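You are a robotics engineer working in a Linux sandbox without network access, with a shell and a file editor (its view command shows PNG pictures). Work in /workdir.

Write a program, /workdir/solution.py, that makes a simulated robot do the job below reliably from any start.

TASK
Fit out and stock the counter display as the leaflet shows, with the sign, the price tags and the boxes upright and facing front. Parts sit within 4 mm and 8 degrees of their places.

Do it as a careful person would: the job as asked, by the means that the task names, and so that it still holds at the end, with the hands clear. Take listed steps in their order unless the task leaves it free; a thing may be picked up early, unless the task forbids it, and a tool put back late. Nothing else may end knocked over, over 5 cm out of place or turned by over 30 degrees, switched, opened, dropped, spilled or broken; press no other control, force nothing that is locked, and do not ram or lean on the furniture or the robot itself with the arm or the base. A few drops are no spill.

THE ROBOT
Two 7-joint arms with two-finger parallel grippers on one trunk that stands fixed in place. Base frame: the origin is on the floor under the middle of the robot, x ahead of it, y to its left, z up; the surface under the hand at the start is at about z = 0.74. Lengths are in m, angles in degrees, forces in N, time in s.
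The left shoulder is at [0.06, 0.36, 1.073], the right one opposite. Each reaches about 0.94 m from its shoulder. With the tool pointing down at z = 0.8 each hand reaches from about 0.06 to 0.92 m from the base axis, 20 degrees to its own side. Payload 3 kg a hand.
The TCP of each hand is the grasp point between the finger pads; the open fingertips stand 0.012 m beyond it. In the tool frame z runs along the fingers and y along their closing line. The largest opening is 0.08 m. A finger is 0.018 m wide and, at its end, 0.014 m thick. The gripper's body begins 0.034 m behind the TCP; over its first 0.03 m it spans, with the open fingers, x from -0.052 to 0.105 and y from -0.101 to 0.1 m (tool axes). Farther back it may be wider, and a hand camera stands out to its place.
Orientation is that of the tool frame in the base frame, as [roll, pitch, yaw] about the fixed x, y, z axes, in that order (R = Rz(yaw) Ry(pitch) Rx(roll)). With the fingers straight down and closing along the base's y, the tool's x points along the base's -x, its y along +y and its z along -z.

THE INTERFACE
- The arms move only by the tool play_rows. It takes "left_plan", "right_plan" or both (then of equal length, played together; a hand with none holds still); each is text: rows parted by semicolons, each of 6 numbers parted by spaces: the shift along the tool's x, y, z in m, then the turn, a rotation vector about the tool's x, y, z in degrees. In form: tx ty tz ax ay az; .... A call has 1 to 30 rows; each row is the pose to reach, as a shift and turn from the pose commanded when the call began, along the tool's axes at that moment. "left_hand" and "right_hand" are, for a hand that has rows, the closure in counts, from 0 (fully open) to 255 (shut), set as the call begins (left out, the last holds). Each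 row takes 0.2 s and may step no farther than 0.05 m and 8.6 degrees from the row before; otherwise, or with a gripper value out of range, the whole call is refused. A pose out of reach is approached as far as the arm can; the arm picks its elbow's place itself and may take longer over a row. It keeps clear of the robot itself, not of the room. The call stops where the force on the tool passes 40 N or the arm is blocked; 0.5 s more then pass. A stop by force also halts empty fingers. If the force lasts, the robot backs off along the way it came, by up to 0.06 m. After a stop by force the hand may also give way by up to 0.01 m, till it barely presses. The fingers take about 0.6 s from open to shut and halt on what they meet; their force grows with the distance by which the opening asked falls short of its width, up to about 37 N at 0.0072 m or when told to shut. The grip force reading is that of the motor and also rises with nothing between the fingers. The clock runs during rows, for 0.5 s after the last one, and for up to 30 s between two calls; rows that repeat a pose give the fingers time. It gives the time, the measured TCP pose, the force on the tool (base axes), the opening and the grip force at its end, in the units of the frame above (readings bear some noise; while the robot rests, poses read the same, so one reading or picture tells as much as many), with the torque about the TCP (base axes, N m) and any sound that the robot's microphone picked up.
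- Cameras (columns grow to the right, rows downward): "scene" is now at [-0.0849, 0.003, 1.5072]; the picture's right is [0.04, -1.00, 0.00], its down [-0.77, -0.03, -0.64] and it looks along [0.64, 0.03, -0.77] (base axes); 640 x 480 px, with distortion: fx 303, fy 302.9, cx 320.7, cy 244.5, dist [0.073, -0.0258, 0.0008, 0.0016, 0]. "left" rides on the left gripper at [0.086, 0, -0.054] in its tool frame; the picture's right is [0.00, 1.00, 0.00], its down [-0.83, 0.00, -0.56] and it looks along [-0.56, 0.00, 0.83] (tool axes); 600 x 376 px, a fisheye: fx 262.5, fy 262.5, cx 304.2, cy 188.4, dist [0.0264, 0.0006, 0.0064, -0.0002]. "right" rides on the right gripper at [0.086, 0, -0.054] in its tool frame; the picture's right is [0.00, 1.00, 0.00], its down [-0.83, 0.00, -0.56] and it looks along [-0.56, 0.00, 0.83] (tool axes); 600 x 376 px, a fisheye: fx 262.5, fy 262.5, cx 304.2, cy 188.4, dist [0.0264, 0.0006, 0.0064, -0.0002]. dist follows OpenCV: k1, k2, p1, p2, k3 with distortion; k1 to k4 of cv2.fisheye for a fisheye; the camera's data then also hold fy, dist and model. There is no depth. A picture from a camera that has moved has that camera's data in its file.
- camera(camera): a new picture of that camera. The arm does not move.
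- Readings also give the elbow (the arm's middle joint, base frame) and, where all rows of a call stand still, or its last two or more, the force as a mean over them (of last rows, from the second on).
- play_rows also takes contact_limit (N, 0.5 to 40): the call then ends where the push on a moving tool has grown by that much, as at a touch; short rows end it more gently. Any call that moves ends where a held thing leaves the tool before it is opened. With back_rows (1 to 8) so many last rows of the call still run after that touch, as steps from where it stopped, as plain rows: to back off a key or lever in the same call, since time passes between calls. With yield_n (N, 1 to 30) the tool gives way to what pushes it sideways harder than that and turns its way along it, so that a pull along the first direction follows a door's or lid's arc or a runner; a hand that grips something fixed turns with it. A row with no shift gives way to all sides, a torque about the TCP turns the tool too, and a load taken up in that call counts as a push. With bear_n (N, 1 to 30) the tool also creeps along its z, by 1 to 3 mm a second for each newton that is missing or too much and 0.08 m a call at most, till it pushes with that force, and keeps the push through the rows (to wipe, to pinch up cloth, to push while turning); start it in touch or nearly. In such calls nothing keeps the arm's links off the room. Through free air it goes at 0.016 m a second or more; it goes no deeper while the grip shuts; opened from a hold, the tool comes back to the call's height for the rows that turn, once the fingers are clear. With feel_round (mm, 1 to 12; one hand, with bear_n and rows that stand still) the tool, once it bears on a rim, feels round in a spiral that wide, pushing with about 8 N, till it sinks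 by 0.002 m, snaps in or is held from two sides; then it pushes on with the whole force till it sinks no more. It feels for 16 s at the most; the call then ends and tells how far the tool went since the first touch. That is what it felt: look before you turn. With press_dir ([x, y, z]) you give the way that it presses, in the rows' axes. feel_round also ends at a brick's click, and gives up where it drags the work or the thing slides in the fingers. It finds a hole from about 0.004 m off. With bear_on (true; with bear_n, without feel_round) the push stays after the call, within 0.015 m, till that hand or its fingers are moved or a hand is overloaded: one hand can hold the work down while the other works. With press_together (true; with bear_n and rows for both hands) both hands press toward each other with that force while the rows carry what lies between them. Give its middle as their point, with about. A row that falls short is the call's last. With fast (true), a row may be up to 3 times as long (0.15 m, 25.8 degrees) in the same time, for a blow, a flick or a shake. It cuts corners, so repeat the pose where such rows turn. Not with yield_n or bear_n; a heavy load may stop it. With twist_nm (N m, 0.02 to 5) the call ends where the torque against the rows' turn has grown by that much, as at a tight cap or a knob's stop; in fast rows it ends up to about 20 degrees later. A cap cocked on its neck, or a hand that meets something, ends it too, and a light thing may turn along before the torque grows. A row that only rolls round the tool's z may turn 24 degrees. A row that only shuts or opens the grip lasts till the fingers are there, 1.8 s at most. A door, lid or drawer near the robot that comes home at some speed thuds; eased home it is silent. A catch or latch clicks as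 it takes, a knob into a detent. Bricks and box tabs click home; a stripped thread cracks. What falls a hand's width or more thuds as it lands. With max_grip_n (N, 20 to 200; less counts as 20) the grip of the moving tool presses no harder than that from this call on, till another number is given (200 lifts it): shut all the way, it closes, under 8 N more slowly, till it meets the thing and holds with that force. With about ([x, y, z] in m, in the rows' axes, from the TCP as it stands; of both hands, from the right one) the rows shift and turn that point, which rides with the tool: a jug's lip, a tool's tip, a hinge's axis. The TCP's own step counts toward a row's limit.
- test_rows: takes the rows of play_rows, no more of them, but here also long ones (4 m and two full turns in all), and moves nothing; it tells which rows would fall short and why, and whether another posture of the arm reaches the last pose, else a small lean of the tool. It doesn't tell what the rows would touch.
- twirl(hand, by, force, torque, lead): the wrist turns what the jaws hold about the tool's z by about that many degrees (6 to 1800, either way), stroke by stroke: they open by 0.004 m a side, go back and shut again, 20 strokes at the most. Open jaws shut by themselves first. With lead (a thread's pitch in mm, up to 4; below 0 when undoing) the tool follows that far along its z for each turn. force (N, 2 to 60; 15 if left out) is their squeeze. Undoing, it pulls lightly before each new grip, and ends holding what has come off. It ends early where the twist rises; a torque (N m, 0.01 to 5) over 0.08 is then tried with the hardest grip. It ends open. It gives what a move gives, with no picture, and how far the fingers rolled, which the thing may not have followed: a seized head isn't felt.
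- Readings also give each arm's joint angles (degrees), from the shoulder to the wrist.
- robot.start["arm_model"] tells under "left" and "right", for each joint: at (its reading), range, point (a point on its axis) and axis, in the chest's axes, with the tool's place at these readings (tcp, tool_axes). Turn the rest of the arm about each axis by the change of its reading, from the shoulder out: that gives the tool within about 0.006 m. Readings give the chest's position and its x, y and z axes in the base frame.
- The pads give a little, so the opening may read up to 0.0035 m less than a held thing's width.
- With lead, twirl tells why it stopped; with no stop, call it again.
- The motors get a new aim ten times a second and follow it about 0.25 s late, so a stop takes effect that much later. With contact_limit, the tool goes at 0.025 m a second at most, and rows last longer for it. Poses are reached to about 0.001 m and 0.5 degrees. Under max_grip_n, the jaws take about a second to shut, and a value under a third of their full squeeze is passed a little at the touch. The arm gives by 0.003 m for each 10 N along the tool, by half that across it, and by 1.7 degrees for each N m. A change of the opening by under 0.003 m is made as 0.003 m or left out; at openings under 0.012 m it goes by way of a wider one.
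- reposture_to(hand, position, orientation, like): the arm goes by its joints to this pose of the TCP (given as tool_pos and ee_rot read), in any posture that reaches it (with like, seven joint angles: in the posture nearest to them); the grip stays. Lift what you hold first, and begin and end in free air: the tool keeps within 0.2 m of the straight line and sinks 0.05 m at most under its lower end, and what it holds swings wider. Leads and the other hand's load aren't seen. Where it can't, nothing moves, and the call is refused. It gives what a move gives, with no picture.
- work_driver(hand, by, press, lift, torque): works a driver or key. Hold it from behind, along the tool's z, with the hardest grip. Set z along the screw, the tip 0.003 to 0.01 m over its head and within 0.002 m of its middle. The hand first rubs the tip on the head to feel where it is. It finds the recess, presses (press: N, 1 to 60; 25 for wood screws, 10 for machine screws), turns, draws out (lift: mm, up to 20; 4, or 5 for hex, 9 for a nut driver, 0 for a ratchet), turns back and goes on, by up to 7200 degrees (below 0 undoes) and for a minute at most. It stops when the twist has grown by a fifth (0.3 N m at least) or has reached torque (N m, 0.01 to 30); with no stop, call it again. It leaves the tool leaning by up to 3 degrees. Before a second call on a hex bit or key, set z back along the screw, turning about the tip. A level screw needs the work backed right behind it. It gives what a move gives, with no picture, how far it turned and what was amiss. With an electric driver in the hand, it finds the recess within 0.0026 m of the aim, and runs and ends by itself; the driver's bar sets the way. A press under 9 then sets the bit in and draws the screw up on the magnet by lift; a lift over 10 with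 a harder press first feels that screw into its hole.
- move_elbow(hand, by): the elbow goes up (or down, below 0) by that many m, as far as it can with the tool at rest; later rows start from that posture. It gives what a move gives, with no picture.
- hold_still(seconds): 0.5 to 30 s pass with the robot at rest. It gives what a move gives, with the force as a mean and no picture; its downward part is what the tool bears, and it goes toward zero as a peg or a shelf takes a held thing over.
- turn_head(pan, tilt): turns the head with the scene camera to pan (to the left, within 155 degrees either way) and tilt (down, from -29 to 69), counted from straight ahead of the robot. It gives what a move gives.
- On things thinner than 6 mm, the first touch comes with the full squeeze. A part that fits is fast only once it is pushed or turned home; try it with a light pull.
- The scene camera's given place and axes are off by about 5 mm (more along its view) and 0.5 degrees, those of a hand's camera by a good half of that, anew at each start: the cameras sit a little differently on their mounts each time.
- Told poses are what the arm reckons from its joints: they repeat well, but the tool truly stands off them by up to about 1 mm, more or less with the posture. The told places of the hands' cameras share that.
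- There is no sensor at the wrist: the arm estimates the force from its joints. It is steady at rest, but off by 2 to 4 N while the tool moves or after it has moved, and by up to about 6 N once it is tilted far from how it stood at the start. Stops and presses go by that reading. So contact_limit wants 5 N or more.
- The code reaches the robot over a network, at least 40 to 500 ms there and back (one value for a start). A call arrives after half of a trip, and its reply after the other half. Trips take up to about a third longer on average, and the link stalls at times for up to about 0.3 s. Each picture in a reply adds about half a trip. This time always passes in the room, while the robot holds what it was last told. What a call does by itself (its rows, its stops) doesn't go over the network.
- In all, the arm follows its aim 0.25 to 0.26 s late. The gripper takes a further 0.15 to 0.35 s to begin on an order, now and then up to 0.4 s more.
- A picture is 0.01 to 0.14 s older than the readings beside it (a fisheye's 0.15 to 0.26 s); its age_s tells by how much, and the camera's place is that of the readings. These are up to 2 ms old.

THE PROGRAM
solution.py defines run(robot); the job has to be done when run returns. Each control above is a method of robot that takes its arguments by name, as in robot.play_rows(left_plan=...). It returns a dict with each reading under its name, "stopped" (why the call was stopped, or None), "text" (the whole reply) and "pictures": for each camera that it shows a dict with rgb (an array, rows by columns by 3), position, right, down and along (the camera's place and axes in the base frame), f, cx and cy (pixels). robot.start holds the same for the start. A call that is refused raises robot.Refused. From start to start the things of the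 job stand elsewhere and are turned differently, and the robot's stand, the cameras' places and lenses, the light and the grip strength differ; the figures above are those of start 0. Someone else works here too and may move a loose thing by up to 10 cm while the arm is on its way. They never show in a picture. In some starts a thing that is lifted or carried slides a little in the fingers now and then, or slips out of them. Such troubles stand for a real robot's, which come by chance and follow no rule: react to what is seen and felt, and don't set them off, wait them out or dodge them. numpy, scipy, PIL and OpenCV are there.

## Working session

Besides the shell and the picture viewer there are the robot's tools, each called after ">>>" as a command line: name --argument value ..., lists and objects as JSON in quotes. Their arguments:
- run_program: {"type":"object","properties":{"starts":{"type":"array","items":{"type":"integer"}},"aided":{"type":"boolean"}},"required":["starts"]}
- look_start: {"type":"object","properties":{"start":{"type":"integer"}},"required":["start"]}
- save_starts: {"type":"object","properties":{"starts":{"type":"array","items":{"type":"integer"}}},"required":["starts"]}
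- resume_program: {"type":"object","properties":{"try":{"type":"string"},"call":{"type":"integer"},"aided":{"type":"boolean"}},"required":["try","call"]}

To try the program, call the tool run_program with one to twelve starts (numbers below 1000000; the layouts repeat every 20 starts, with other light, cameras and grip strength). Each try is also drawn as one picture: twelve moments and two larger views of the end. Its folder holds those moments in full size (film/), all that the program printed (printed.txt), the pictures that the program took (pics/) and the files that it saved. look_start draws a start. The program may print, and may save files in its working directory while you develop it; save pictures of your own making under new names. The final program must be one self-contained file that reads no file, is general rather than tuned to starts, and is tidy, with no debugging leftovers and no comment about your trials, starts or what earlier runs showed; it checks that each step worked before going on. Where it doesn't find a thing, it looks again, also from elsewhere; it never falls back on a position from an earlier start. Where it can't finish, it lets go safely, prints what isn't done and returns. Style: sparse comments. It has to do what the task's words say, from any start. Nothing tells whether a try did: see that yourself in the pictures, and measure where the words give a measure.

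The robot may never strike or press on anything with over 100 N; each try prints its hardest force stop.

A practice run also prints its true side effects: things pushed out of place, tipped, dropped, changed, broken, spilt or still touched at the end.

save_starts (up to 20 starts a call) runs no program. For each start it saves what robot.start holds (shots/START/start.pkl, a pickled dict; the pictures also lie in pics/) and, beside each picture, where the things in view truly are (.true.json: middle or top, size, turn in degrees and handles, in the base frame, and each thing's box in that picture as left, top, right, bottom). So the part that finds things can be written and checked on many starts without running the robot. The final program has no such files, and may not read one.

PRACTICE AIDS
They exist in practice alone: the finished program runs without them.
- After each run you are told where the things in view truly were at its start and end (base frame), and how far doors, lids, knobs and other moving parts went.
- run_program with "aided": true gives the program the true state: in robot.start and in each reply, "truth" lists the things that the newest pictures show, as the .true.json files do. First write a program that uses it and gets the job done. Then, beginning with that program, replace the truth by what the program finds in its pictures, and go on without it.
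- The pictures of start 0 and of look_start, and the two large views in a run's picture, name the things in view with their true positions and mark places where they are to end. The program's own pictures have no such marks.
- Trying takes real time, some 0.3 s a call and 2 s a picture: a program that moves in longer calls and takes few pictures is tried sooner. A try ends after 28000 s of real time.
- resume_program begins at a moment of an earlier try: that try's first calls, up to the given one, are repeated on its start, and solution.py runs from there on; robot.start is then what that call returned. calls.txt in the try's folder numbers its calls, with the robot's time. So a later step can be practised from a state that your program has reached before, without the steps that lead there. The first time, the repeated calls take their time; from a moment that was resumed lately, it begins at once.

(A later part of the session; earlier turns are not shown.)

```bash
cd /workdir && cat src/p1_model.py src/p2_vision.py
```

```text
"""Fits out and stocks the counter display as its leaflet shows."""
from collections import namedtuple
from contextlib import suppress
from itertools import chain, cycle, product

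import cv2
import numpy as np
from numpy.linalg import inv, norm
from scipy.ndimage import gaussian_filter1d, map_coordinates
from scipy.spatial.transform import Rotation

MM = 0.001
DEG = np.pi / 180
TABLE = 0.74
OPEN, SPAN = 0.08, 0.06
HANDS = ('left', 'right')
RANDOM = np.random.default_rng(0)


# ---------------------------------------------------------------- geometry

def frame(p=(0, 0, 0), R=np.eye(3)):
    T = np.eye(4)
    T[:3, :3], T[:3, 3] = R, p
    return T


def frames(p, R):
    T = np.tile(np.eye(4), (len(R), 1, 1))
    T[:, :3, :3], T[:, :3, 3] = R, p
    return T


def turns(axes, degrees):
    return Rotation.from_euler(axes, np.reshape(degrees, (-1, len(axes))), degrees=True).as_matrix()


def shift(x=0, y=0, z=0):
    return frame((x, y, z))


def turn(axis, degrees):
    i = 'xyz'.index(axis)
    j, k = (i + 1) % 3, (i + 2) % 3
    T = np.eye(4)
    T[j, j] = T[k, k] = np.cos(degrees * DEG)
    T[k, j] = np.sin(degrees * DEG)
    T[j, k] = -T[k, j]
    return T


def nudge(d):
    return frame(d[:3], Rotation.from_rotvec(d[3:6]).as_matrix())


def offset(A, B):
    """Shift and rotation vector that lead from pose A to pose B, in A's axes."""
    T = inv(A) @ B
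    return np.r_[T[:3, 3], Rotation.from_matrix(T[:3, :3]).as_rotvec()]


def differ(A, B, mm, degrees):
    d = offset(A, B)
    return norm(d[:3]) > mm * MM or norm(d[3:]) > degrees * DEG


def blend(A, B, t):
    return A @ nudge(offset(A, B) * t)


def apply(T, P):
    return np.asarray(P) @ T[:3, :3].T + T[:3, 3]


def unit(v):
    return v / (norm(v, axis=-1, keepdims=True) + 1e-12)


def heading(T):
    return np.arctan2(T[1, 0], T[0, 0]) / DEG


def level(T):
    return shift(*T[:3, 3]) @ turn('z', heading(T))


DOWN = turn('y', 180)

# A box, or if round a cylinder along its x axis.
Solid = namedtuple('Solid', 'pose half round', defaults=[False])


def block(x0, x1, y0, y1, z0, z1):
    lo, hi = np.array([x0, y0, z0]) * MM, np.array([x1, y1, z1]) * MM
    return Solid(frame((lo + hi) / 2), abs(hi - lo) / 2)


def placed(T, solids):
    return [s._replace(pose=T @ s.pose) for s in solids]


# ---------------------------------------------------------------- the kit
# A thing's x runs along it, its z up, and its printed front faces -y.

Kind = namedtuple('Kind', 'name form colour half')


def kind(name, form, colour, *size):
    return Kind(name, form, colour, tuple(s * MM / 2 for s in size))


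DIVIDER = kind('divider', 'plate', 'blue', 110, 4, 68)
SIGN = kind('sign', 'plate', 'orange', 200, 3, 150)
TAGS = {c: kind(c + ' tag', 'plate', c, 72, 3, 58) for c in ('yellow', 'green', 'white', 'red')}
BOX = kind('box', 'box', 'yellow', 200, 45, 45)
GREEN, RED, SILVER = (kind(c + ' roll', 'roll', c, 198.5, 46, 46) for c in ('green', 'red', 'silver'))
BEVEL = 3.5 * MM


class Thing:
    def __init__(self, kind, pose):
        self.kind, self.pose = kind, pose
        self.overturned = 0  # the turn about x from this pose to a box's true one, if its top is not up

    @property
    def solid(self):
        return Solid(self.pose, np.array(self.kind.half), self.kind.form == 'roll')

    @property
    def on_end(self):
        return abs(self.pose[2, 0]) > 0.99

    @property
    def toppled(self):
        return self.kind.form == 'plate' and abs(self.pose[2, 1]) > np.sin(15 * DEG)


def tilt(pose):
    """By how many degrees a pose is rolled about its x."""
    return np.arctan2(pose[2, 1], pose[2, 2]) / DEG


def flips(kind):
    """The turns about the vertical that leave a thing as good as it was."""
    return (0, 180) if kind.form == 'roll' or kind == DIVIDER else (0,)


def tipped(kind, end, degrees):
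    """The move that tips a thing up about the foot of its end 1 or -1."""
    foot = shift(end * kind.half[0], 0, -kind.half[2])
    return foot @ turn('y', end * degrees) @ inv(foot)


# The display's x runs to the right, its y to the back and its z up from the table; in mm.
LOWER, UPPER = (-73.1, 24.8), (74.8, 85.4)
LOWER_TAGS, UPPER_TAGS, SIGN_SLOT = (-145.7, 9.8), (2.2, 70), (147.3, 85)
BAY = 112.5

HOLDERS = [block(-6.2, 6.2, y - 60, y + 60, z, z + 15) for y, z in (LOWER, UPPER)]
HOLDERS += [block(x - 41, x + 41, y - 5.7, y + 5.7, z, z + 15)
            for x in (-BAY, BAY) for y, z in (LOWER_TAGS, UPPER_TAGS)]
HOLDERS += [block(-105, 105, SIGN_SLOT[0] - 5.6, SIGN_SLOT[0] + 5.6, 85, 114.6)]
BASE = [block(-222, 222, -153.5, 153.5, 0, 9.6)]
TIERS = [block(-222, 222, -140, -4, 10, LOWER[1]), block(-222, 222, -4, 153, 10, 70),
         block(-222, 222, 8.1, 153, 70, UPPER[1])]
WALLS = [block(s * 218.5, s * 222, y - 64, y + 64, z, z + 30) for s in (-1, 1) for y, z in (LOWER, UPPER)]
DISPLAY = HOLDERS + BASE + TIERS + WALLS

LEAFLET = Solid(turn('x', -27.5) @ shift(z=0.15), np.array([0.21, 0.005, 0.15]))

Place = namedtuple('Place', 'name kind pose')


def seat_pose(kind, x, y, foot):
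    return shift(x * MM, y * MM, (foot - 0.8) * MM + kind.half[2])


def leaflet_steps():
    """The places of all parts on the display, in the leaflet's order."""
    steps = []

    def add(name, kind, x, y, foot, yaw=0):
        steps.append(Place(name, kind, seat_pose(kind, x, y, foot) @ turn('z', yaw)))

    def pair(name, kind, x, tier, spread):
        add(name + ', back', kind, x, tier[0] + spread, tier[1])
        add(name + ', front', kind, x, tier[0] - spread, tier[1])

    def top_roll(kind, x, tier):
        add(kind.name + ', top', kind, x, tier[0], tier[1] + 34)

    add('upper divider', DIVIDER, 0, *UPPER, yaw=90)
    add('lower divider', DIVIDER, 0, *LOWER, yaw=90)
    add('sign', SIGN, 0, *SIGN_SLOT)
    for colour, x, row in (('yellow', -BAY, UPPER_TAGS), ('green', BAY, UPPER_TAGS),
                           ('white', -BAY, LOWER_TAGS), ('red', BAY, LOWER_TAGS)):
        add(colour + ' tag', TAGS[colour], x, *row)
    pair('box', BOX, -BAY, UPPER, 30.75)
    pair('top box', BOX, -BAY, (UPPER[0], UPPER[1] + 45), 30.75)
    pair(GREEN.name, GREEN, BAY, UPPER, 31)
    top_roll(GREEN, BAY, UPPER)
    pair(RED.name, RED, BAY, LOWER, 31)
    pair(SILVER.name, SILVER, -BAY, LOWER, 31)
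    top_roll(RED, BAY, LOWER)
    top_roll(SILVER, -BAY, LOWER)
    return steps


# ---------------------------------------------------------------- the hand

CAMERA = frame((0.086, 0, -0.054), np.array([[0, 1, 0], [-0.8264, 0, -0.563], [-0.563, 0, 0.8264]]).T)
PALM = [block(-20, 20, -101, 101, -66, -34), block(-31, 31, -103, 103, -110, -66)]
WRIST = [block(20, 113, -16, 16, -110, -45), block(-53, -20, -16, 16, -85, -45),
         block(-26, 26, -103, 103, -155, -110), block(-26, 26, -46, 46, -260, -110),
         block(-38, 38, -37, 37, -260, -110), block(-46, 46, -26, 26, -260, -110)]


def other(hand):
    return HANDS[1 - HANDS.index(hand)]


def fingers(opening):
    y = opening / MM / 2
    return [block(-w, w, s * y, s * (y + thick), z0, z1) for s in (-1, 1)
            for w, thick, z0, z1 in ((9, 14.5, -7, 12), (9, 17.5, -12, -7), (10, 21, -18, -12), (11, 26, -34, -18))]


def pads(opening):
    y = opening / MM / 2
    return [block(-8.4, 8.6, s * (y - 0.2), s * (y + 8.9), -4.8, 11) for s in (-1, 1)]


def hand_solids(opening):
    return fingers(opening) + PALM + WRIST


# ---------------------------------------------------------------- pictures

def ramp(x, zero, one):
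    return np.clip((x - zero) / (one - zero), 0, 1)


def white_point(rgb):
    """The colour of the bright grey surfaces in a picture."""
    px = rgb[::3, ::3].reshape(-1, 3).astype(float)
    px = px[(px.max(1) > 60) & (px.max(1) < 245)]
    tint = np.ones(3)
    for limit in (0.35, 0.2, 0.12):
        q = px / tint
        grey = px[1 - q.min(1) / q.max(1) < limit]
        if len(grey) < 50:
            return np.full(3, 170.0)
        grey = grey[grey.sum(1) >= np.median(grey.sum(1))]
        tint = np.median(grey / grey.mean(1, keepdims=True), 0)
    return tint * np.percentile(grey.mean(1), 70)


# Hue from and to in degrees, and the saturations at which the colour begins and is sure.
HUES = {'red': (-15, 20, 0.25, 0.42), 'orange': (27, 41.5, 0.72, 0.85), 'yellow': (41, 60, 0.3, 0.45),
        'green': (72, 165, 0.22, 0.38), 'blue': (200, 245, 0.25, 0.42), 'wood': (22, 40, 0.18, 0.32)}


class View:
    """A picture with its camera."""

    def __init__(self, picture, mount=np.eye(4), white=None, hand=None, opening=None):
        self.hand, self.opening = hand, opening
        u, _, v = np.linalg.svd(np.array([picture['right'], picture['down'], picture['along']], float).T)
        self.told = frame(picture['position'], u @ v)
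        self.pose, self.tool = self.told @ mount, self.told @ inv(CAMERA)
        self.focal = np.array([picture['f'], picture.get('fy', picture['f'])])
        self.centre = np.array([picture['cx'], picture['cy']])
        self.dist = np.array(picture['dist'], float)
        self.fisheye = picture['model'] == 'fisheye'
        self.white = white_point(picture['rgb']) if white is None else white
        self.rgb = cv2.GaussianBlur((picture['rgb'] / self.white).astype(np.float32), (0, 0), 0.6)
        self.hsv = cv2.cvtColor(self.rgb, cv2.COLOR_RGB2HSV)
        self.masks = {}
        self.usable = np.zeros(self.rgb.shape[:2], np.uint8)
        self.usable[3:-3, 3:-3] = 1
        if self.fisheye:
            rows, cols = np.indices(self.usable.shape)
            self.usable[np.hypot(cols - self.centre[0], rows - self.centre[1]) > 1.06 * self.focal[0]] = 0
        self.in_frame = self.usable.copy()
        if hand:
            self.cover(placed(self.tool, fingers(opening) + PALM))

    @property
    def eye(self):
        return self.pose[:3, 3]

    def project(self, P):
        q = (P - self.eye) @ self.pose[:3, :3]
        k = self.dist
        if self.fisheye:
            r = np.hypot(q[..., 0], q[..., 1]) + 1e-12
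            t = np.arctan2(r, q[..., 2])
            xy = q[..., :2] * (t * np.polyval([*k[::-1], 1], np.minimum(t * t, 2.5)) / r)[..., None]
        else:
            x, y = np.moveaxis(q[..., :2] / np.maximum(q[..., 2:], 1e-3), -1, 0)
            r2 = np.minimum(x * x + y * y, 2.5)
            grow = np.polyval([k[4], k[1], k[0], 1], r2)
            xy = np.stack([x * grow + 2 * k[2] * x * y + k[3] * (r2 + 2 * x * x),
                           y * grow + 2 * k[3] * x * y + k[2] * (r2 + 2 * y * y)], -1)
        return xy * self.focal + self.centre

    def cover(self, solids, margin=2.5 * MM):
        """Marks the pixels that these solids fill as unusable."""
        corners = np.array(list(product((-1, 0, 1), repeat=3)))
        for s in solids:
            size = s.half + margin
            pieces = int(size.max() / 0.008) + 1
            along = np.eye(3)[size.argmax()] * size / pieces
            for k in range(1 - pieces, pieces, 2):
                uv = self.project(apply(s.pose, corners * (size - along * (pieces - 1)) + k * along))
                cv2.fillConvexPoly(self.usable, cv2.convexHull(uv.clip(-2000, 2000).round().astype(np.int32)), 0)

    def sample(self, image, uv):
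        return map_coordinates(image, [uv[..., 1], uv[..., 0]], order=1)

    def colours_at(self, P):
        return [self.sample(self.rgb[..., c], self.project(P)) + 0.03 for c in range(3)]

    def shows(self, P, solids=(), mask=None):
        mask = np.float32(self.usable if mask is None else mask)
        return (self.sample(mask, self.project(P)) > 0.99) & ~hidden(P, self.eye, solids)

    def colour(self, name):
        """How surely each pixel has this colour, from 0 to 1."""
        if name not in self.masks:
            self.masks[name] = self.classify(name)
        return self.masks[name]

    def classify(self, name):
        hue, sat, value = np.moveaxis(self.hsv, -1, 0)
        if name == 'dark':
            return ramp(value / (cv2.morphologyEx(value, cv2.MORPH_CLOSE, np.ones((21, 21))) + 0.02), 0.75, 0.5)
        if name == 'print':
            return ramp(cv2.blur(abs(value - cv2.blur(value, (3, 3))), (5, 5)), 0.006, 0.016)
        if name == 'text':
            return np.minimum(4 * cv2.blur(self.colour('dark') * ramp(sat, 0.35, 0.2), (9, 9)), 1)
        if name in ('white', 'silver'):
            return np.maximum(ramp(sat, 0.27, 0.15) * ramp(value, 0.25, 0.4), self.colour('blue'))
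        first, last, faint, strong = HUES[name]
        hue = (hue + 60) % 360 - 60
        found = ramp(hue, first - 2, first + 2) * ramp(hue, last + 2, last - 2) * ramp(sat, faint, strong)
        if name == 'wood':
            found = found * ramp(sat, 0.88, 0.78)
        return found * ramp(value, 0.08, 0.16)


def hidden(P, eye, solids):
    """Which of the points lie behind one of the solids."""
    out = np.zeros(len(P), bool)
    for s in solids:
        back = inv(s.pose)
        p, half = apply(back, P), s.half - 0.4 * MM
        d = apply(back, eye) - p + 1e-12
        a, b = (-half - p) / d, (half - p) / d
        enter, leave = np.minimum(a, b).max(1).clip(0, 1), np.maximum(a, b).min(1).clip(0, 1)
        hit = enter < leave
        if s.round:
            t = np.clip(-(p * d)[:, 1:].sum(1) / (d * d)[:, 1:].sum(1), enter, leave)
            hit &= norm((p + t[:, None] * d)[:, 1:], axis=1) < half[1]
        out |= hit
    return out


# ---------------------------------------------------------------- fitting models to edges

def outline(solid, eye, creases=()):
    """Points on a solid's outline and on its creases along these axes, with their tangents and outward normals."""
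    e, half, axes = apply(inv(solid.pose), eye), solid.half, np.eye(3)
    step = max(norm(np.maximum(abs(e) - half, 0)) / 70, 0.7 * MM)
    parts = []

    def line(middle, axis, normal):
        n = max(int(2 * half[axis] / step), 2)
        along = np.linspace(-1, 1, n) * max(half[axis] - 0.6 * step, 0.2 * half[axis])
        parts.append([middle + np.outer(along, axes[axis]), np.tile(axes[axis], (n, 1)), np.tile(normal, (n, 1))])

    def radial(angle):
        return np.stack([0 * angle, np.cos(angle), np.sin(angle)], -1)

    if solid.round:
        facing, span = np.arctan2(e[2], e[1]), np.arccos(min(half[1] / norm(e[1:]), 1))
        out = radial(np.arange(-np.pi, np.pi, step / half[1]))
        for s in (-1, 1):
            line(half[1] * radial(facing + s * span), 0, radial(facing + s * span))
            rim = s * (half[0] - BEVEL) * axes[0] + (half[1] - BEVEL) * out
            outward, endward = ((e - rim) * out).sum(1), s * (e - rim)[:, 0]
            if 0 <= endward[0] < 0.3 * norm(e[1:]):  # an end face seen at a graze is too dim to count
                endward[:] = -1e-6
            normal = unit(abs(endward)[:, None] * out + abs(outward)[:, None] * s * axes[0])
            parts.append([x[outward * endward < 0] for x in (rim + BEVEL * normal, np.cross(axes[0], out), normal)])
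    else:
        for a, sb, sc in product(range(3), (-1, 1), (-1, 1)):
            b, c = (a + 1) % 3, (a + 2) % 3
< truncated lines 399-492 >
....solid._replace(pose=pose)
        return join([find_edges(v, [solid], blockers, reach, thing.kind.colour, creases) for v in views])
    return fit_pose(edges_at, thing.pose, sigma, reaches)


def refit(views, thing, blockers, sigma, starts):
    """The best of the fits from the thing's pose and from the other starts, which are given in its frame."""
    fits = [fit_thing(views, Thing(thing.kind, thing.pose @ T), blockers, sigma) for T in (np.eye(4), *starts)]
    return max(fits, key=lambda fit: fit.support + 0.01 * (fit is fits[0]))


def display_edges(view, pose, blockers, reach):
    blockers = placed(pose, DISPLAY) + blockers
    return join([find_edges(view, placed(pose, HOLDERS + BASE), blockers, reach, 'dark'),
                 find_edges(view, placed(pose, TIERS + WALLS), blockers, reach, 'light')])


def fit_display(view, pose, blockers, focus):
    """The display's pose in this picture, judged mostly by its edges near the point focus."""
    def edges_at(T, reach):
        edges = display_edges(view, T, blockers, reach)
        return edges._replace(weight=edges.weight * (1 + 5 * ramp(norm(edges.P - focus, axis=1), 0.09, 0.04)))
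    return fit_pose(edges_at, pose, spread(1.5, 1.5, 0.4, 0, 0, 0.2), (5, 3, 2, 1.5))


def pad_edges(view, tool, reach):
    return find_edges(view, placed(tool, pads(view.opening)), [], reach, 'dark', mask=view.in_frame)


def rough_mount(views):
    """About how far a hand camera is shifted on its mount, judged by the finger pads alone."""
    def match(view, d):
        view.pose = view.told @ frame(d)
        edges = pad_edges(view, view.tool, 4)
        return np.mean(edges.weight * ramp(abs(edges.miss), 4, 0))
    return max(RANDOM.normal(size=(200, 3)) * [3, 3, 4] * MM, key=lambda d: sum(match(view, d) for view in views))


def calibrate(views, pose, blockers):
    """Fits the display's pose and the hand cameras' mounts to the display's and the finger pads' edges."""
    sigma = np.r_[spread(30, 30, 0.2, 0, 0, 5), np.tile(spread(2.5, 2.5, 4, 0.3, 0.3, 0.3), 2),
                  np.full(3 * len(views), 0.5 * MM), 0.4]
    x = np.zeros(len(sigma))
    x[6:9], x[12:15] = (rough_mount([view for view in views if view.hand == hand]) for hand in HANDS)
    for reach in (10, 7, 5, 3, 2, 1.5, 1.5):
        rows, found = [], []
        for n, view in enumerate(views):
            m, own = 6 + 6 * HANDS.index(view.hand), 18 + 3 * n
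            view.pose = frame(x[own:own + 3]) @ view.told @ nudge(x[m:m + 6])
            seen = display_edges(view, pose @ nudge(x), blockers, reach)
            tips = pad_edges(view, frame(x[own:own + 3]) @ view.tool, min(1.5 * reach, 5))
            edges, k = join([seen, tips]), len(seen.P)
            J = np.zeros((len(edges.P), len(x)))
            J[:, m:m + 6], J[:, -1] = -leverage(edges, view.pose), 1
            J[:k, :6], J[:k, own:own + 3] = leverage(seen, pose @ nudge(x)), -seen.slope
            rows.append(J)
            found.append(edges)
        J, edges = np.concatenate(rows), join(found)
        step = robust_step(J, edges.miss, edges.weight, sigma, x, reach / 2.5)
        x[:-1] += step[:-1]
    met = (abs(edges.miss - J @ step) < 1.0) & (edges.weight > 0.3)
    mounts = {hand: nudge(x[6 + 6 * i:]) for i, hand in enumerate(HANDS)}
    return Fit(pose @ nudge(x), met.mean(), met.sum(), 1), mounts


# ---------------------------------------------------------------- prints and held things

def detail(image, blur):
    return cv2.GaussianBlur(image, (0, 0), blur) - cv2.GaussianBlur(image, (0, 0), 2.5 * blur)


def faces_backward(view, plate, blockers):
    """Whether the picture shows that the plate's printed front is on its +y side."""
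    a, b, c = np.array(plate.kind.half) / MM
    eye = apply(inv(plate.pose), view.eye)
    face = apply(plate.pose, grid(np.linspace(-0.7, 0.7, 40) * a, [np.sign(eye[1]) * b], np.linspace(-0.2, 0.65, 20) * c))
    if abs(eye[1]) - b * MM < 0.15 * norm(eye) or view.shows(face, blockers).mean() < 0.9:
        return False
    red, green, blue = (layer.reshape(40, -1) for layer in view.colours_at(face))
    printed = abs(detail(np.log(red + green + (3 if plate.kind == SIGN else 1) * blue), 0.8)).mean()
    return printed > 0.022 if eye[1] > 0 else printed < 0.013


STRIPE = np.array(list(product(np.linspace(-0.7, 0.7, 30), [-1], np.linspace(0.55, 0.85, 6)))) * BOX.half


def stripe_seen(view, pose, blockers):
    """Whether a box at this pose shows the teal stripe along the top of its front: 1, -1, or 0 if out of sight."""
    eye, band = apply(inv(pose), view.eye), apply(pose, STRIPE)
    if -eye[1] - BOX.half[1] < 0.25 * norm(eye) or view.shows(band, blockers).mean() < 0.9:
        return 0
    red, green, _ = view.colours_at(band)
    return np.sign(np.median(green / red) - 0.96)


def fit_held_plate(view, kind, grip, sigma):
    """Fits a plate that is seen edge-on between the fingers; its sides tell only its sideways place."""
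    hand, side = placed(view.tool, fingers(view.opening) + PALM), view.tool[:3, 1]

    def edges_at(T, reach):
        edges = find_edges(view, [Thing(kind, T @ inv(grip)).solid], hand, reach, kind.colour, mask=view.in_frame)
        across = abs(unit(edges.slope) @ side) > 0.7
        slope = np.where(across[:, None], np.outer(edges.slope @ side, side), edges.slope)
        return edges._replace(slope=slope, weight=edges.weight * np.where(across, 0.3, 1))
    return inv(fit_pose(edges_at, view.tool, sigma, (14, 9, 5, 3, 2)).pose @ inv(grip)) @ view.tool


def slide(before, after, kind, grip):
    """How a held box or roll has moved in the tool's frame between two pictures, and how well its print matched."""
    a, b, c = np.array(kind.half) / MM
    ends = grid((-a, a), *[np.arange(-0.8 * b, 0.8 * b, 1.2)] * 2)
    top = grid(np.arange(3 - a, a - 3, 1.2), np.arange(-0.65 * b, 0.65 * b, 1.2), [c])
    if kind.form == 'roll':
        top[:, 2] = np.sqrt(top[:, 2] ** 2 - top[:, 1] ** 2)
    held = Thing(kind, inv(grip) @ turn('x', np.arctan2(grip[1, 2], -grip[2, 2]) / DEG))
    P = apply(held.pose, np.r_[ends[norm(ends[:, 1:], axis=1) < 0.8 * b * MM], top])
    P = P[before.shows(apply(before.tool, P), placed(before.tool, [held.solid])) & (P[:, 0] > -0.015)]

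    def print_at(view, blur, Q):
        red, green, blue = np.moveaxis(view.rgb.clip(0.03, 1.1), -1, 0)
        layers = np.log(red + green + blue), 3 * (red - green) / (red + green + blue)
        uv = view.project(apply(view.tool, Q))
        return np.concatenate([view.sample(np.tanh(4 * detail(layer, blur)), uv) for layer in layers], -1)

    best = np.array([0, 4, 0])
    for blur, count, size in ((6, 2500, 1), (4, 1000, 0.6), (3, 400, 0.25), (1.5, 300, 0.1), (1.5, 200, 0.03)):
        interest = abs(print_at(before, blur, P)).reshape(2, -1).sum(0) + 0.05
        Q = P[RANDOM.choice(len(P), 400, p=interest / interest.sum())]
        X = np.r_[[best, 0 * best], best + RANDOM.normal(size=(count, 3)) * size * [5, 7, 5]]
        moves = np.array([nudge([x * MM, 0, z * MM, 0, pitch * DEG, 0]) for x, z, pitch in X])
        match = unit(print_at(after, blur, Q @ moves[:, :3, :3].transpose(0, 2, 1) + moves[:, None, :3, 3]))
        match = match @ unit(print_at(before, blur, Q))
        k = (match - norm(X * [0.03, 0.012, 0.01], axis=1)).argmax()
        best = X[k]
    return moves[k], match[k]


# ---------------------------------------------------------------- searching by colour

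def sweep(view, probes, centre, extent, cell, yaws):
    """Scores level poses about centre by probes of (image, points that should be lit in it); best first."""
    n = int(extent / cell)
    pad = int(max(norm(points[:, :2], axis=1).max() for _, points in probes) / cell) + 1
    ticks = np.arange(-n - pad, n + pad + 1) * cell
    x, y = np.meshgrid(centre[0] + ticks, centre[1] + ticks, indexing='ij')
    score, pixels = np.ones((len(yaws), 2 * n + 1, 2 * n + 1), np.float32), {}
    for image, points in probes:
        image, layers = np.float32(np.where(view.usable, image, 0.3)), {}
        for z in set(points[:, 2]):
            if z not in pixels:
                pixels[z] = view.project(np.dstack([x, y, np.full(x.shape, centre[2] + z)])).astype(np.float32)
            layers[z] = cv2.remap(image, pixels[z], None, cv2.INTER_LINEAR, borderValue=0.3)
        for plane, yaw in zip(score, yaws):
            cells = np.round(apply(turn('z', yaw), points)[:, :2] / cell).astype(int) + pad
            total = np.zeros_like(plane)
            for (i, j), z in zip(cells, points[:, 2]):
                total += layers[z][i:i + 2 * n + 1, j:j + 2 * n + 1]
            plane *= total / len(points)
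    score = np.array([cv2.GaussianBlur(plane, (0, 0), 0.7) for plane in score])
    best, which, found = score.max(0), score.argmax(0), []
    x, y = x[pad:-pad, pad:-pad], y[pad:-pad, pad:-pad]
    length = norm(probes[0][1][:, :2], axis=1).max()
    while len(found) < 8 and best.max() > 0.15:
        p = np.unravel_index(best.argmax(), best.shape)
        pose = shift(x[p], y[p], centre[2]) @ turn('z', yaws[which[p]])
        found.append((best[p], pose))
        local = abs(np.dstack([x - x[p], y - y[p]]) @ pose[:2, :2])
        best[(local[..., 0] < 1.7 * length) & (local[..., 1] < 0.035)] = 0
    return found


def grid(xs, ys, zs):
    return np.array(list(product(xs, ys, zs)), float) * MM


def both(values):
    return [s * v for v in values for s in (-1, 1)]


def spot_display(view, near=None):
    """Likely poses of the display, from its dark holders on light tiers."""
    dark = view.colour('dark')
    bars = [apply(s.pose, np.outer(np.linspace(-0.8, 0.8, 7), s.half * (s.half == s.half.max())) + s.half * [0, 0, 0.6])
            for s in HOLDERS]
    floors = [grid(both([25, 70, 120, 170, 205]), [y - 45, y - 25, y + 25, y + 45], [z]) for y, z in (LOWER, UPPER)]
    probes = [(dark, np.concatenate(bars).round(4)), (view.colour('white') * (1 - dark), np.concatenate(floors))]
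    if near is None:
        return sweep(view, probes, (0.65, 0, TABLE), 0.45, 4 * MM, np.arange(0, 360, 3))
    return sweep(view, probes, near[:3, 3], 0.05, 2 * MM, heading(near) + np.arange(-6, 6.1, 1))


def colour_probes(view, kind, gap):
    """What a thing of this kind should look like, gap mm inside and outside its outline."""
    a, b, c = np.array(kind.half) / MM
    own, along = view.colour(kind.colour), np.linspace(gap - a, a - gap, 9)
    if kind.form == 'plate':
        face = grid(along, [0], [c - 1.5 * gap, c / 2, 0])
        around = np.r_[grid(both([a + gap]), [0], [0, c / 2, c - gap]), grid(along[1::2], [0], [c + 3 * gap])]
        if kind in (SIGN, DIVIDER):
            return [(own, face), (1 - own, around)]
        wood = np.maximum(view.colour('wood'), view.colour('orange'))
        rim = np.r_[grid(along, [0], [c]), grid(both([a - 1.5]), [0], [0, c / 2])]
        board = grid(along[::2], both([16]), [-c])
        return [(cv2.dilate(own, np.ones((2, 2))), rim), (1 - wood, face), (wood, around[:6]), (np.maximum(wood, 0.4), np.r_[around[6:], board])]
    if kind.form == 'box':
        around = np.r_[grid(along[::2], both([b + 12]), [c]), grid(both([a + 2 * gap]), [-12, 0, 12], [c])]
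        return [(own, grid(along, [gap - b, 0, b - gap], [c])), (1 - 0.7 * own, around)]
    inside = grid(both([15, 45, 75, a - gap] if kind == SILVER else [60, 75, a - gap]), [gap + 2 - b, 0, b - gap - 2], [8])
    around = np.r_[grid(along[::2], both([b + gap + 3]), [0]), grid(both([a + 2 * gap]), [-10, 0, 10], [18])]
    if kind == SILVER:
        return [(own, inside), (0.6 + 0.4 * view.colour('print'), inside), (np.maximum(view.colour('wood'), 0.7 - 0.7 * own), around)]
    return [(own, inside), (1 - own, around)]


def footing(kind):
    """Height of a thing's middle in the rack or on a tray."""
    return TABLE + kind.half[2] + (10 * MM if kind.form == 'plate' else 3.8 * MM)


def spot(view, kind, centre, extent, cell):
    """Likely poses of things of this kind that stand at the height of centre, best first."""
    return sweep(view, colour_probes(view, kind, 1.5 * cell / MM), centre, extent, cell, np.arange(0, 180, 3))


def spot_fallen(views, kind, origin, ceiling):
    """Likely poses, at any tilt, of a plate that fell from origin and whose lowest point lies under ceiling."""
    a, _, c = np.array(kind.half) / MM
    row, column = np.linspace(-0.8, 0.8, 5) * a, np.linspace(-0.6, 0.6, 3) * c
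    parts = (np.r_[grid(row, [0], both([c - 2])), grid(both([a - 2]), [0], column)], grid(row, [0], [-0.75 * c]),
             grid(row / 3, [0], [0.15 * c]), grid(row, [0], both([c + 6])), grid(both([a + 6]), [0], column))

    def poses(X):
        R = turns('yxz', X[:, 3:])
        return level(origin) @ frames(X[:, :3] * MM + np.outer(abs(R[:, 2]) @ kind.half + TABLE - origin[2, 3], [0, 0, 1]), R)

    def score(view, T):
        own = np.where(view.usable, cv2.dilate(view.colour(kind.colour), np.ones((2, 2))), 0.3)
        uv = [view.project(P @ T[:, :3, :3].transpose(0, 2, 1) + T[:, None, :3, 3]) for P in parts]
        rim, foot, middle, over, beside = (view.sample(own, p).mean(1) for p in uv)
        text = view.sample(view.colour('text'), uv[2]).mean(1)
        front = (((view.eye - T[:, :3, 3]) * T[:, :3, 1]).sum(1) < 0) & (kind in TAGS.values())
        return (np.prod(0.1 + np.array([rim, foot, np.where(front, text, middle * (1 - text))]), 0)
                * np.sqrt((1.1 - over) * (1.1 - beside)))

    low, high = np.array([[-400, -400, 0, -25, -130, -70], [400, 400, (ceiling - TABLE) / MM, 25, 130, 70]])
    X = RANDOM.uniform(low, high, (60000, 6))
    X[:, [0, 1, 3, 5]] = RANDOM.normal(size=(len(X), 4)) * [35, 50, 5, 15]
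    for size in (1, 0.7, 0.5, 0.3, 0.2):
        X = X[np.argsort(-np.prod([score(view, poses(X)) for view in views], 0))]
        distinct = np.unique(np.round(X[:, [0, 1, 4]] / 25), axis=0, return_index=True)[1]
        best = X[np.sort(distinct)[:int(100 * size)]]
        X = np.repeat(best, 80, 0)
        X = np.r_[best, (X + RANDOM.normal(size=X.shape) * size * [6, 6, 5, 4, 10, 5]).clip(low, high)]
    return poses(best[:8])


def holder(thing):
    """The slotted holder round a standing plate's foot."""
    a, _, c = np.array(thing.kind.half) / MM
    return placed(thing.pose, [block(-a - 5, a + 5, -5.7, 5.7, -c - 1, (30 if thing.kind == SIGN else 15) - c)])


def spot_leaflet(view):
    """The leaflet on its stand: a leaning printed sheet, brighter than what lies behind it."""
    busy = view.colour('print')
    paper = ramp(cv2.dilate(view.hsv[..., 2], np.ones((3, 3))), 0.75, 0.95) * view.colour('white')
    sheet = grid(np.linspace(-190, 190, 9), [0], np.linspace(-120, 120, 7))
    rim, around = (np.r_[grid(np.linspace(-200, 200, 9), [0], [149 + k]), grid(both([210 + k]), [0], [0, 60, 120])]
                   for k in (-10, 22))
    probes = [(image, apply(LEAFLET.pose, P).round(3)) for image, P in ((busy, sheet), (paper, rim), (1 - busy, around))]
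    return sweep(view, probes, (0.85, 0, TABLE), 0.8, 6 * MM, np.arange(-135, -44, 3))
```

```bash
cd /workdir && sed -n 160,262p src/p2_vision.py
```

```text
            parts.append([x[outward * endward < 0] for x in (rim + BEVEL * normal, np.cross(axes[0], out), normal)])
    else:
        for a, sb, sc in product(range(3), (-1, 1), (-1, 1)):
            b, c = (a + 1) % 3, (a + 2) % 3
            faces = int(sb * e[b] > half[b]) + int(sc * e[c] > half[c])
            normal = sb * axes[b] + sc * axes[c]
            if faces == 1 or (faces == 2 and a in creases):
                line(normal * half, a, normal)
    if not parts:
        return np.zeros((3, 0, 3))
    P, tangent, normal = (np.concatenate(x) for x in zip(*parts))
    return apply(solid.pose, P), tangent @ solid.pose[:3, :3].T, normal @ solid.pose[:3, :3].T


# Model points; the pixels they move outward per metre; the pixels to the edge found; its weight.
Edges = namedtuple('Edges', 'P slope miss weight')


def find_edges(view, solids, blockers, reach, style, creases=(), mask=None):
    """Seeks the solids' outline within reach pixels. The style is 'dark', 'light' or the solids' colour."""
    P, tangent, normal = (np.concatenate(x) for x in zip(*[outline(s, view.eye, creases) for s in solids]))
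    # A white plate's top may merge with what lies behind it, but never with the duller faces under it.
    lit = (style == 'white') & (normal[:, 2] > 0.5) & (P[:, 2] < view.eye[2] - 0.05)
    normal[lit, 2] = 0
    uv = view.project(P)
    jac = np.stack([(view.project(P + 1e-5 * a) - uv) / 1e-5 for a in np.eye(3)], -1)
    along = np.einsum('nij,nj->ni', jac, tangent)
    across = unit(along)[:, ::-1] * [1, -1]
    slope = np.einsum('ni,nij->nj', across, jac)
    side = np.where((slope * normal).sum(1, keepdims=True) < 0, -1, 1)
    keep = view.shows(P, blockers, mask) & (norm(along, axis=1) > 0.3 * norm(slope, axis=1))
    P, uv, lit, across, slope = P[keep], uv[keep], lit[keep], (across * side)[keep], (slope * side)[keep]
    if not len(P):
        return Edges(P, slope, np.zeros(0), np.zeros(0))

    s = np.arange(-reach - 1.5, reach + 1.51, 0.25)
    probes = uv[:, None] + s[:, None] * across[:, None]
    r, g, b = (gaussian_filter1d(view.sample(view.rgb[..., c], probes), 2, order=1) * 4 for c in range(3))
    light, trust = (r + g + b) / 3, np.ones(r.shape)
    if style in ('dark', 'light'):
        strength = light if style == 'dark' else abs(light)
    else:
        strength = np.sqrt((r - g) ** 2 + ((r + g) / 2 - b) ** 2 + (0.6 * light) ** 2)
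        trust = ramp(gaussian_filter1d(view.sample(view.colour(style), probes), 5, order=1) * 4, 0.08, 0.02)
        trust[lit] *= light[lit] < 0
    left, mid, right = strength[:, 4:-6], strength[:, 5:-5], strength[:, 6:-4]
    peaks = np.where((mid >= left) & (mid > right), mid * trust[:, 5:-5], 0)
    best = np.arange(len(P)), (peaks * np.exp(-0.5 * (s[5:-5] / reach) ** 2)).argmax(1)
    bend = np.minimum(left[best] - 2 * mid[best] + right[best], -1e-9)
    miss = s[5:-5][best[1]] + 0.25 * np.clip(0.5 * (left[best] - right[best]) / bend, -1, 1)
    return Edges(P, slope, miss, ramp(peaks[best], 0.015, 0.06))


def leverage(edges, T):
    """How the edge points move in the picture with a small shift and turn of frame T."""
    return np.c_[edges.slope @ T[:3, :3], np.cross(edges.P - T[:3, 3], edges.slope) @ T[:3, :3]]


def robust_step(J, miss, weight, sigma, drift, scale):
    """A Gauss-Newton step that heeds the prior, from which the values have drifted so far."""
    step = np.zeros(len(sigma))
    for width in (3 * scale, 1.5 * scale, scale, scale):
        w = weight / (1 + ((miss - J @ step) / width) ** 2) ** 2 / 1.5 ** 2
        H = J.T @ (J * w[:, None]) + np.diag(sigma ** -2.0)
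        step = np.linalg.solve(H, J.T @ (w * miss) - drift / sigma ** 2)
    return step


def spread(x, y, z, roll, pitch, yaw):
    return np.maximum([x * MM, y * MM, z * MM, roll * DEG, pitch * DEG, yaw * DEG], 1e-6)


# The pose; the share of the visible outline that met an edge; how many points did; that share at the ends.
Fit = namedtuple('Fit', 'pose support count ends')


def fit_pose(edges_at, start, sigma, reaches):
    pose, sigma, fringe = start, np.r_[sigma, 0.4], 0.0
    for reach in reaches:
        edges = edges_at(pose, reach)
        J = np.c_[leverage(edges, pose), np.ones(len(edges.P))]
        drift = np.r_[offset(start, pose), 0]
        step = robust_step(J, edges.miss, edges.weight, sigma, drift, reach / 2.5)
        pose, fringe = pose @ nudge(step), step[6]
    met = (abs(edges.miss - J @ step) < 1.0) & (edges.weight > 0.3)
    ends = abs(unit(edges.slope) @ pose[:3, 0]) > 0.4
    return Fit(pose, met.sum() / max(len(met), 1), met.sum(), (met[ends].sum() + 1) / (ends.sum() + 1))


def join(edge_sets):
    return Edges(*(np.concatenate(x) for x in zip(*edge_sets)))


def fit_thing(views, thing, blockers, sigma, reaches=(5, 4, 3, 2, 2)):
    creases = {BOX: (0, 1, 2), TAGS['white']: (0,)}.get(thing.kind, ())

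    def edges_at(pose, reach):
        solid = thing.solid._replace(pose=pose)
        return join([find_edges(v, [solid], blockers, reach, thing.kind.colour, creases) for v in views])
    return fit_pose(edges_at, thing.pose, sigma, reaches)


def refit(views, thing, blockers, sigma, starts):
```

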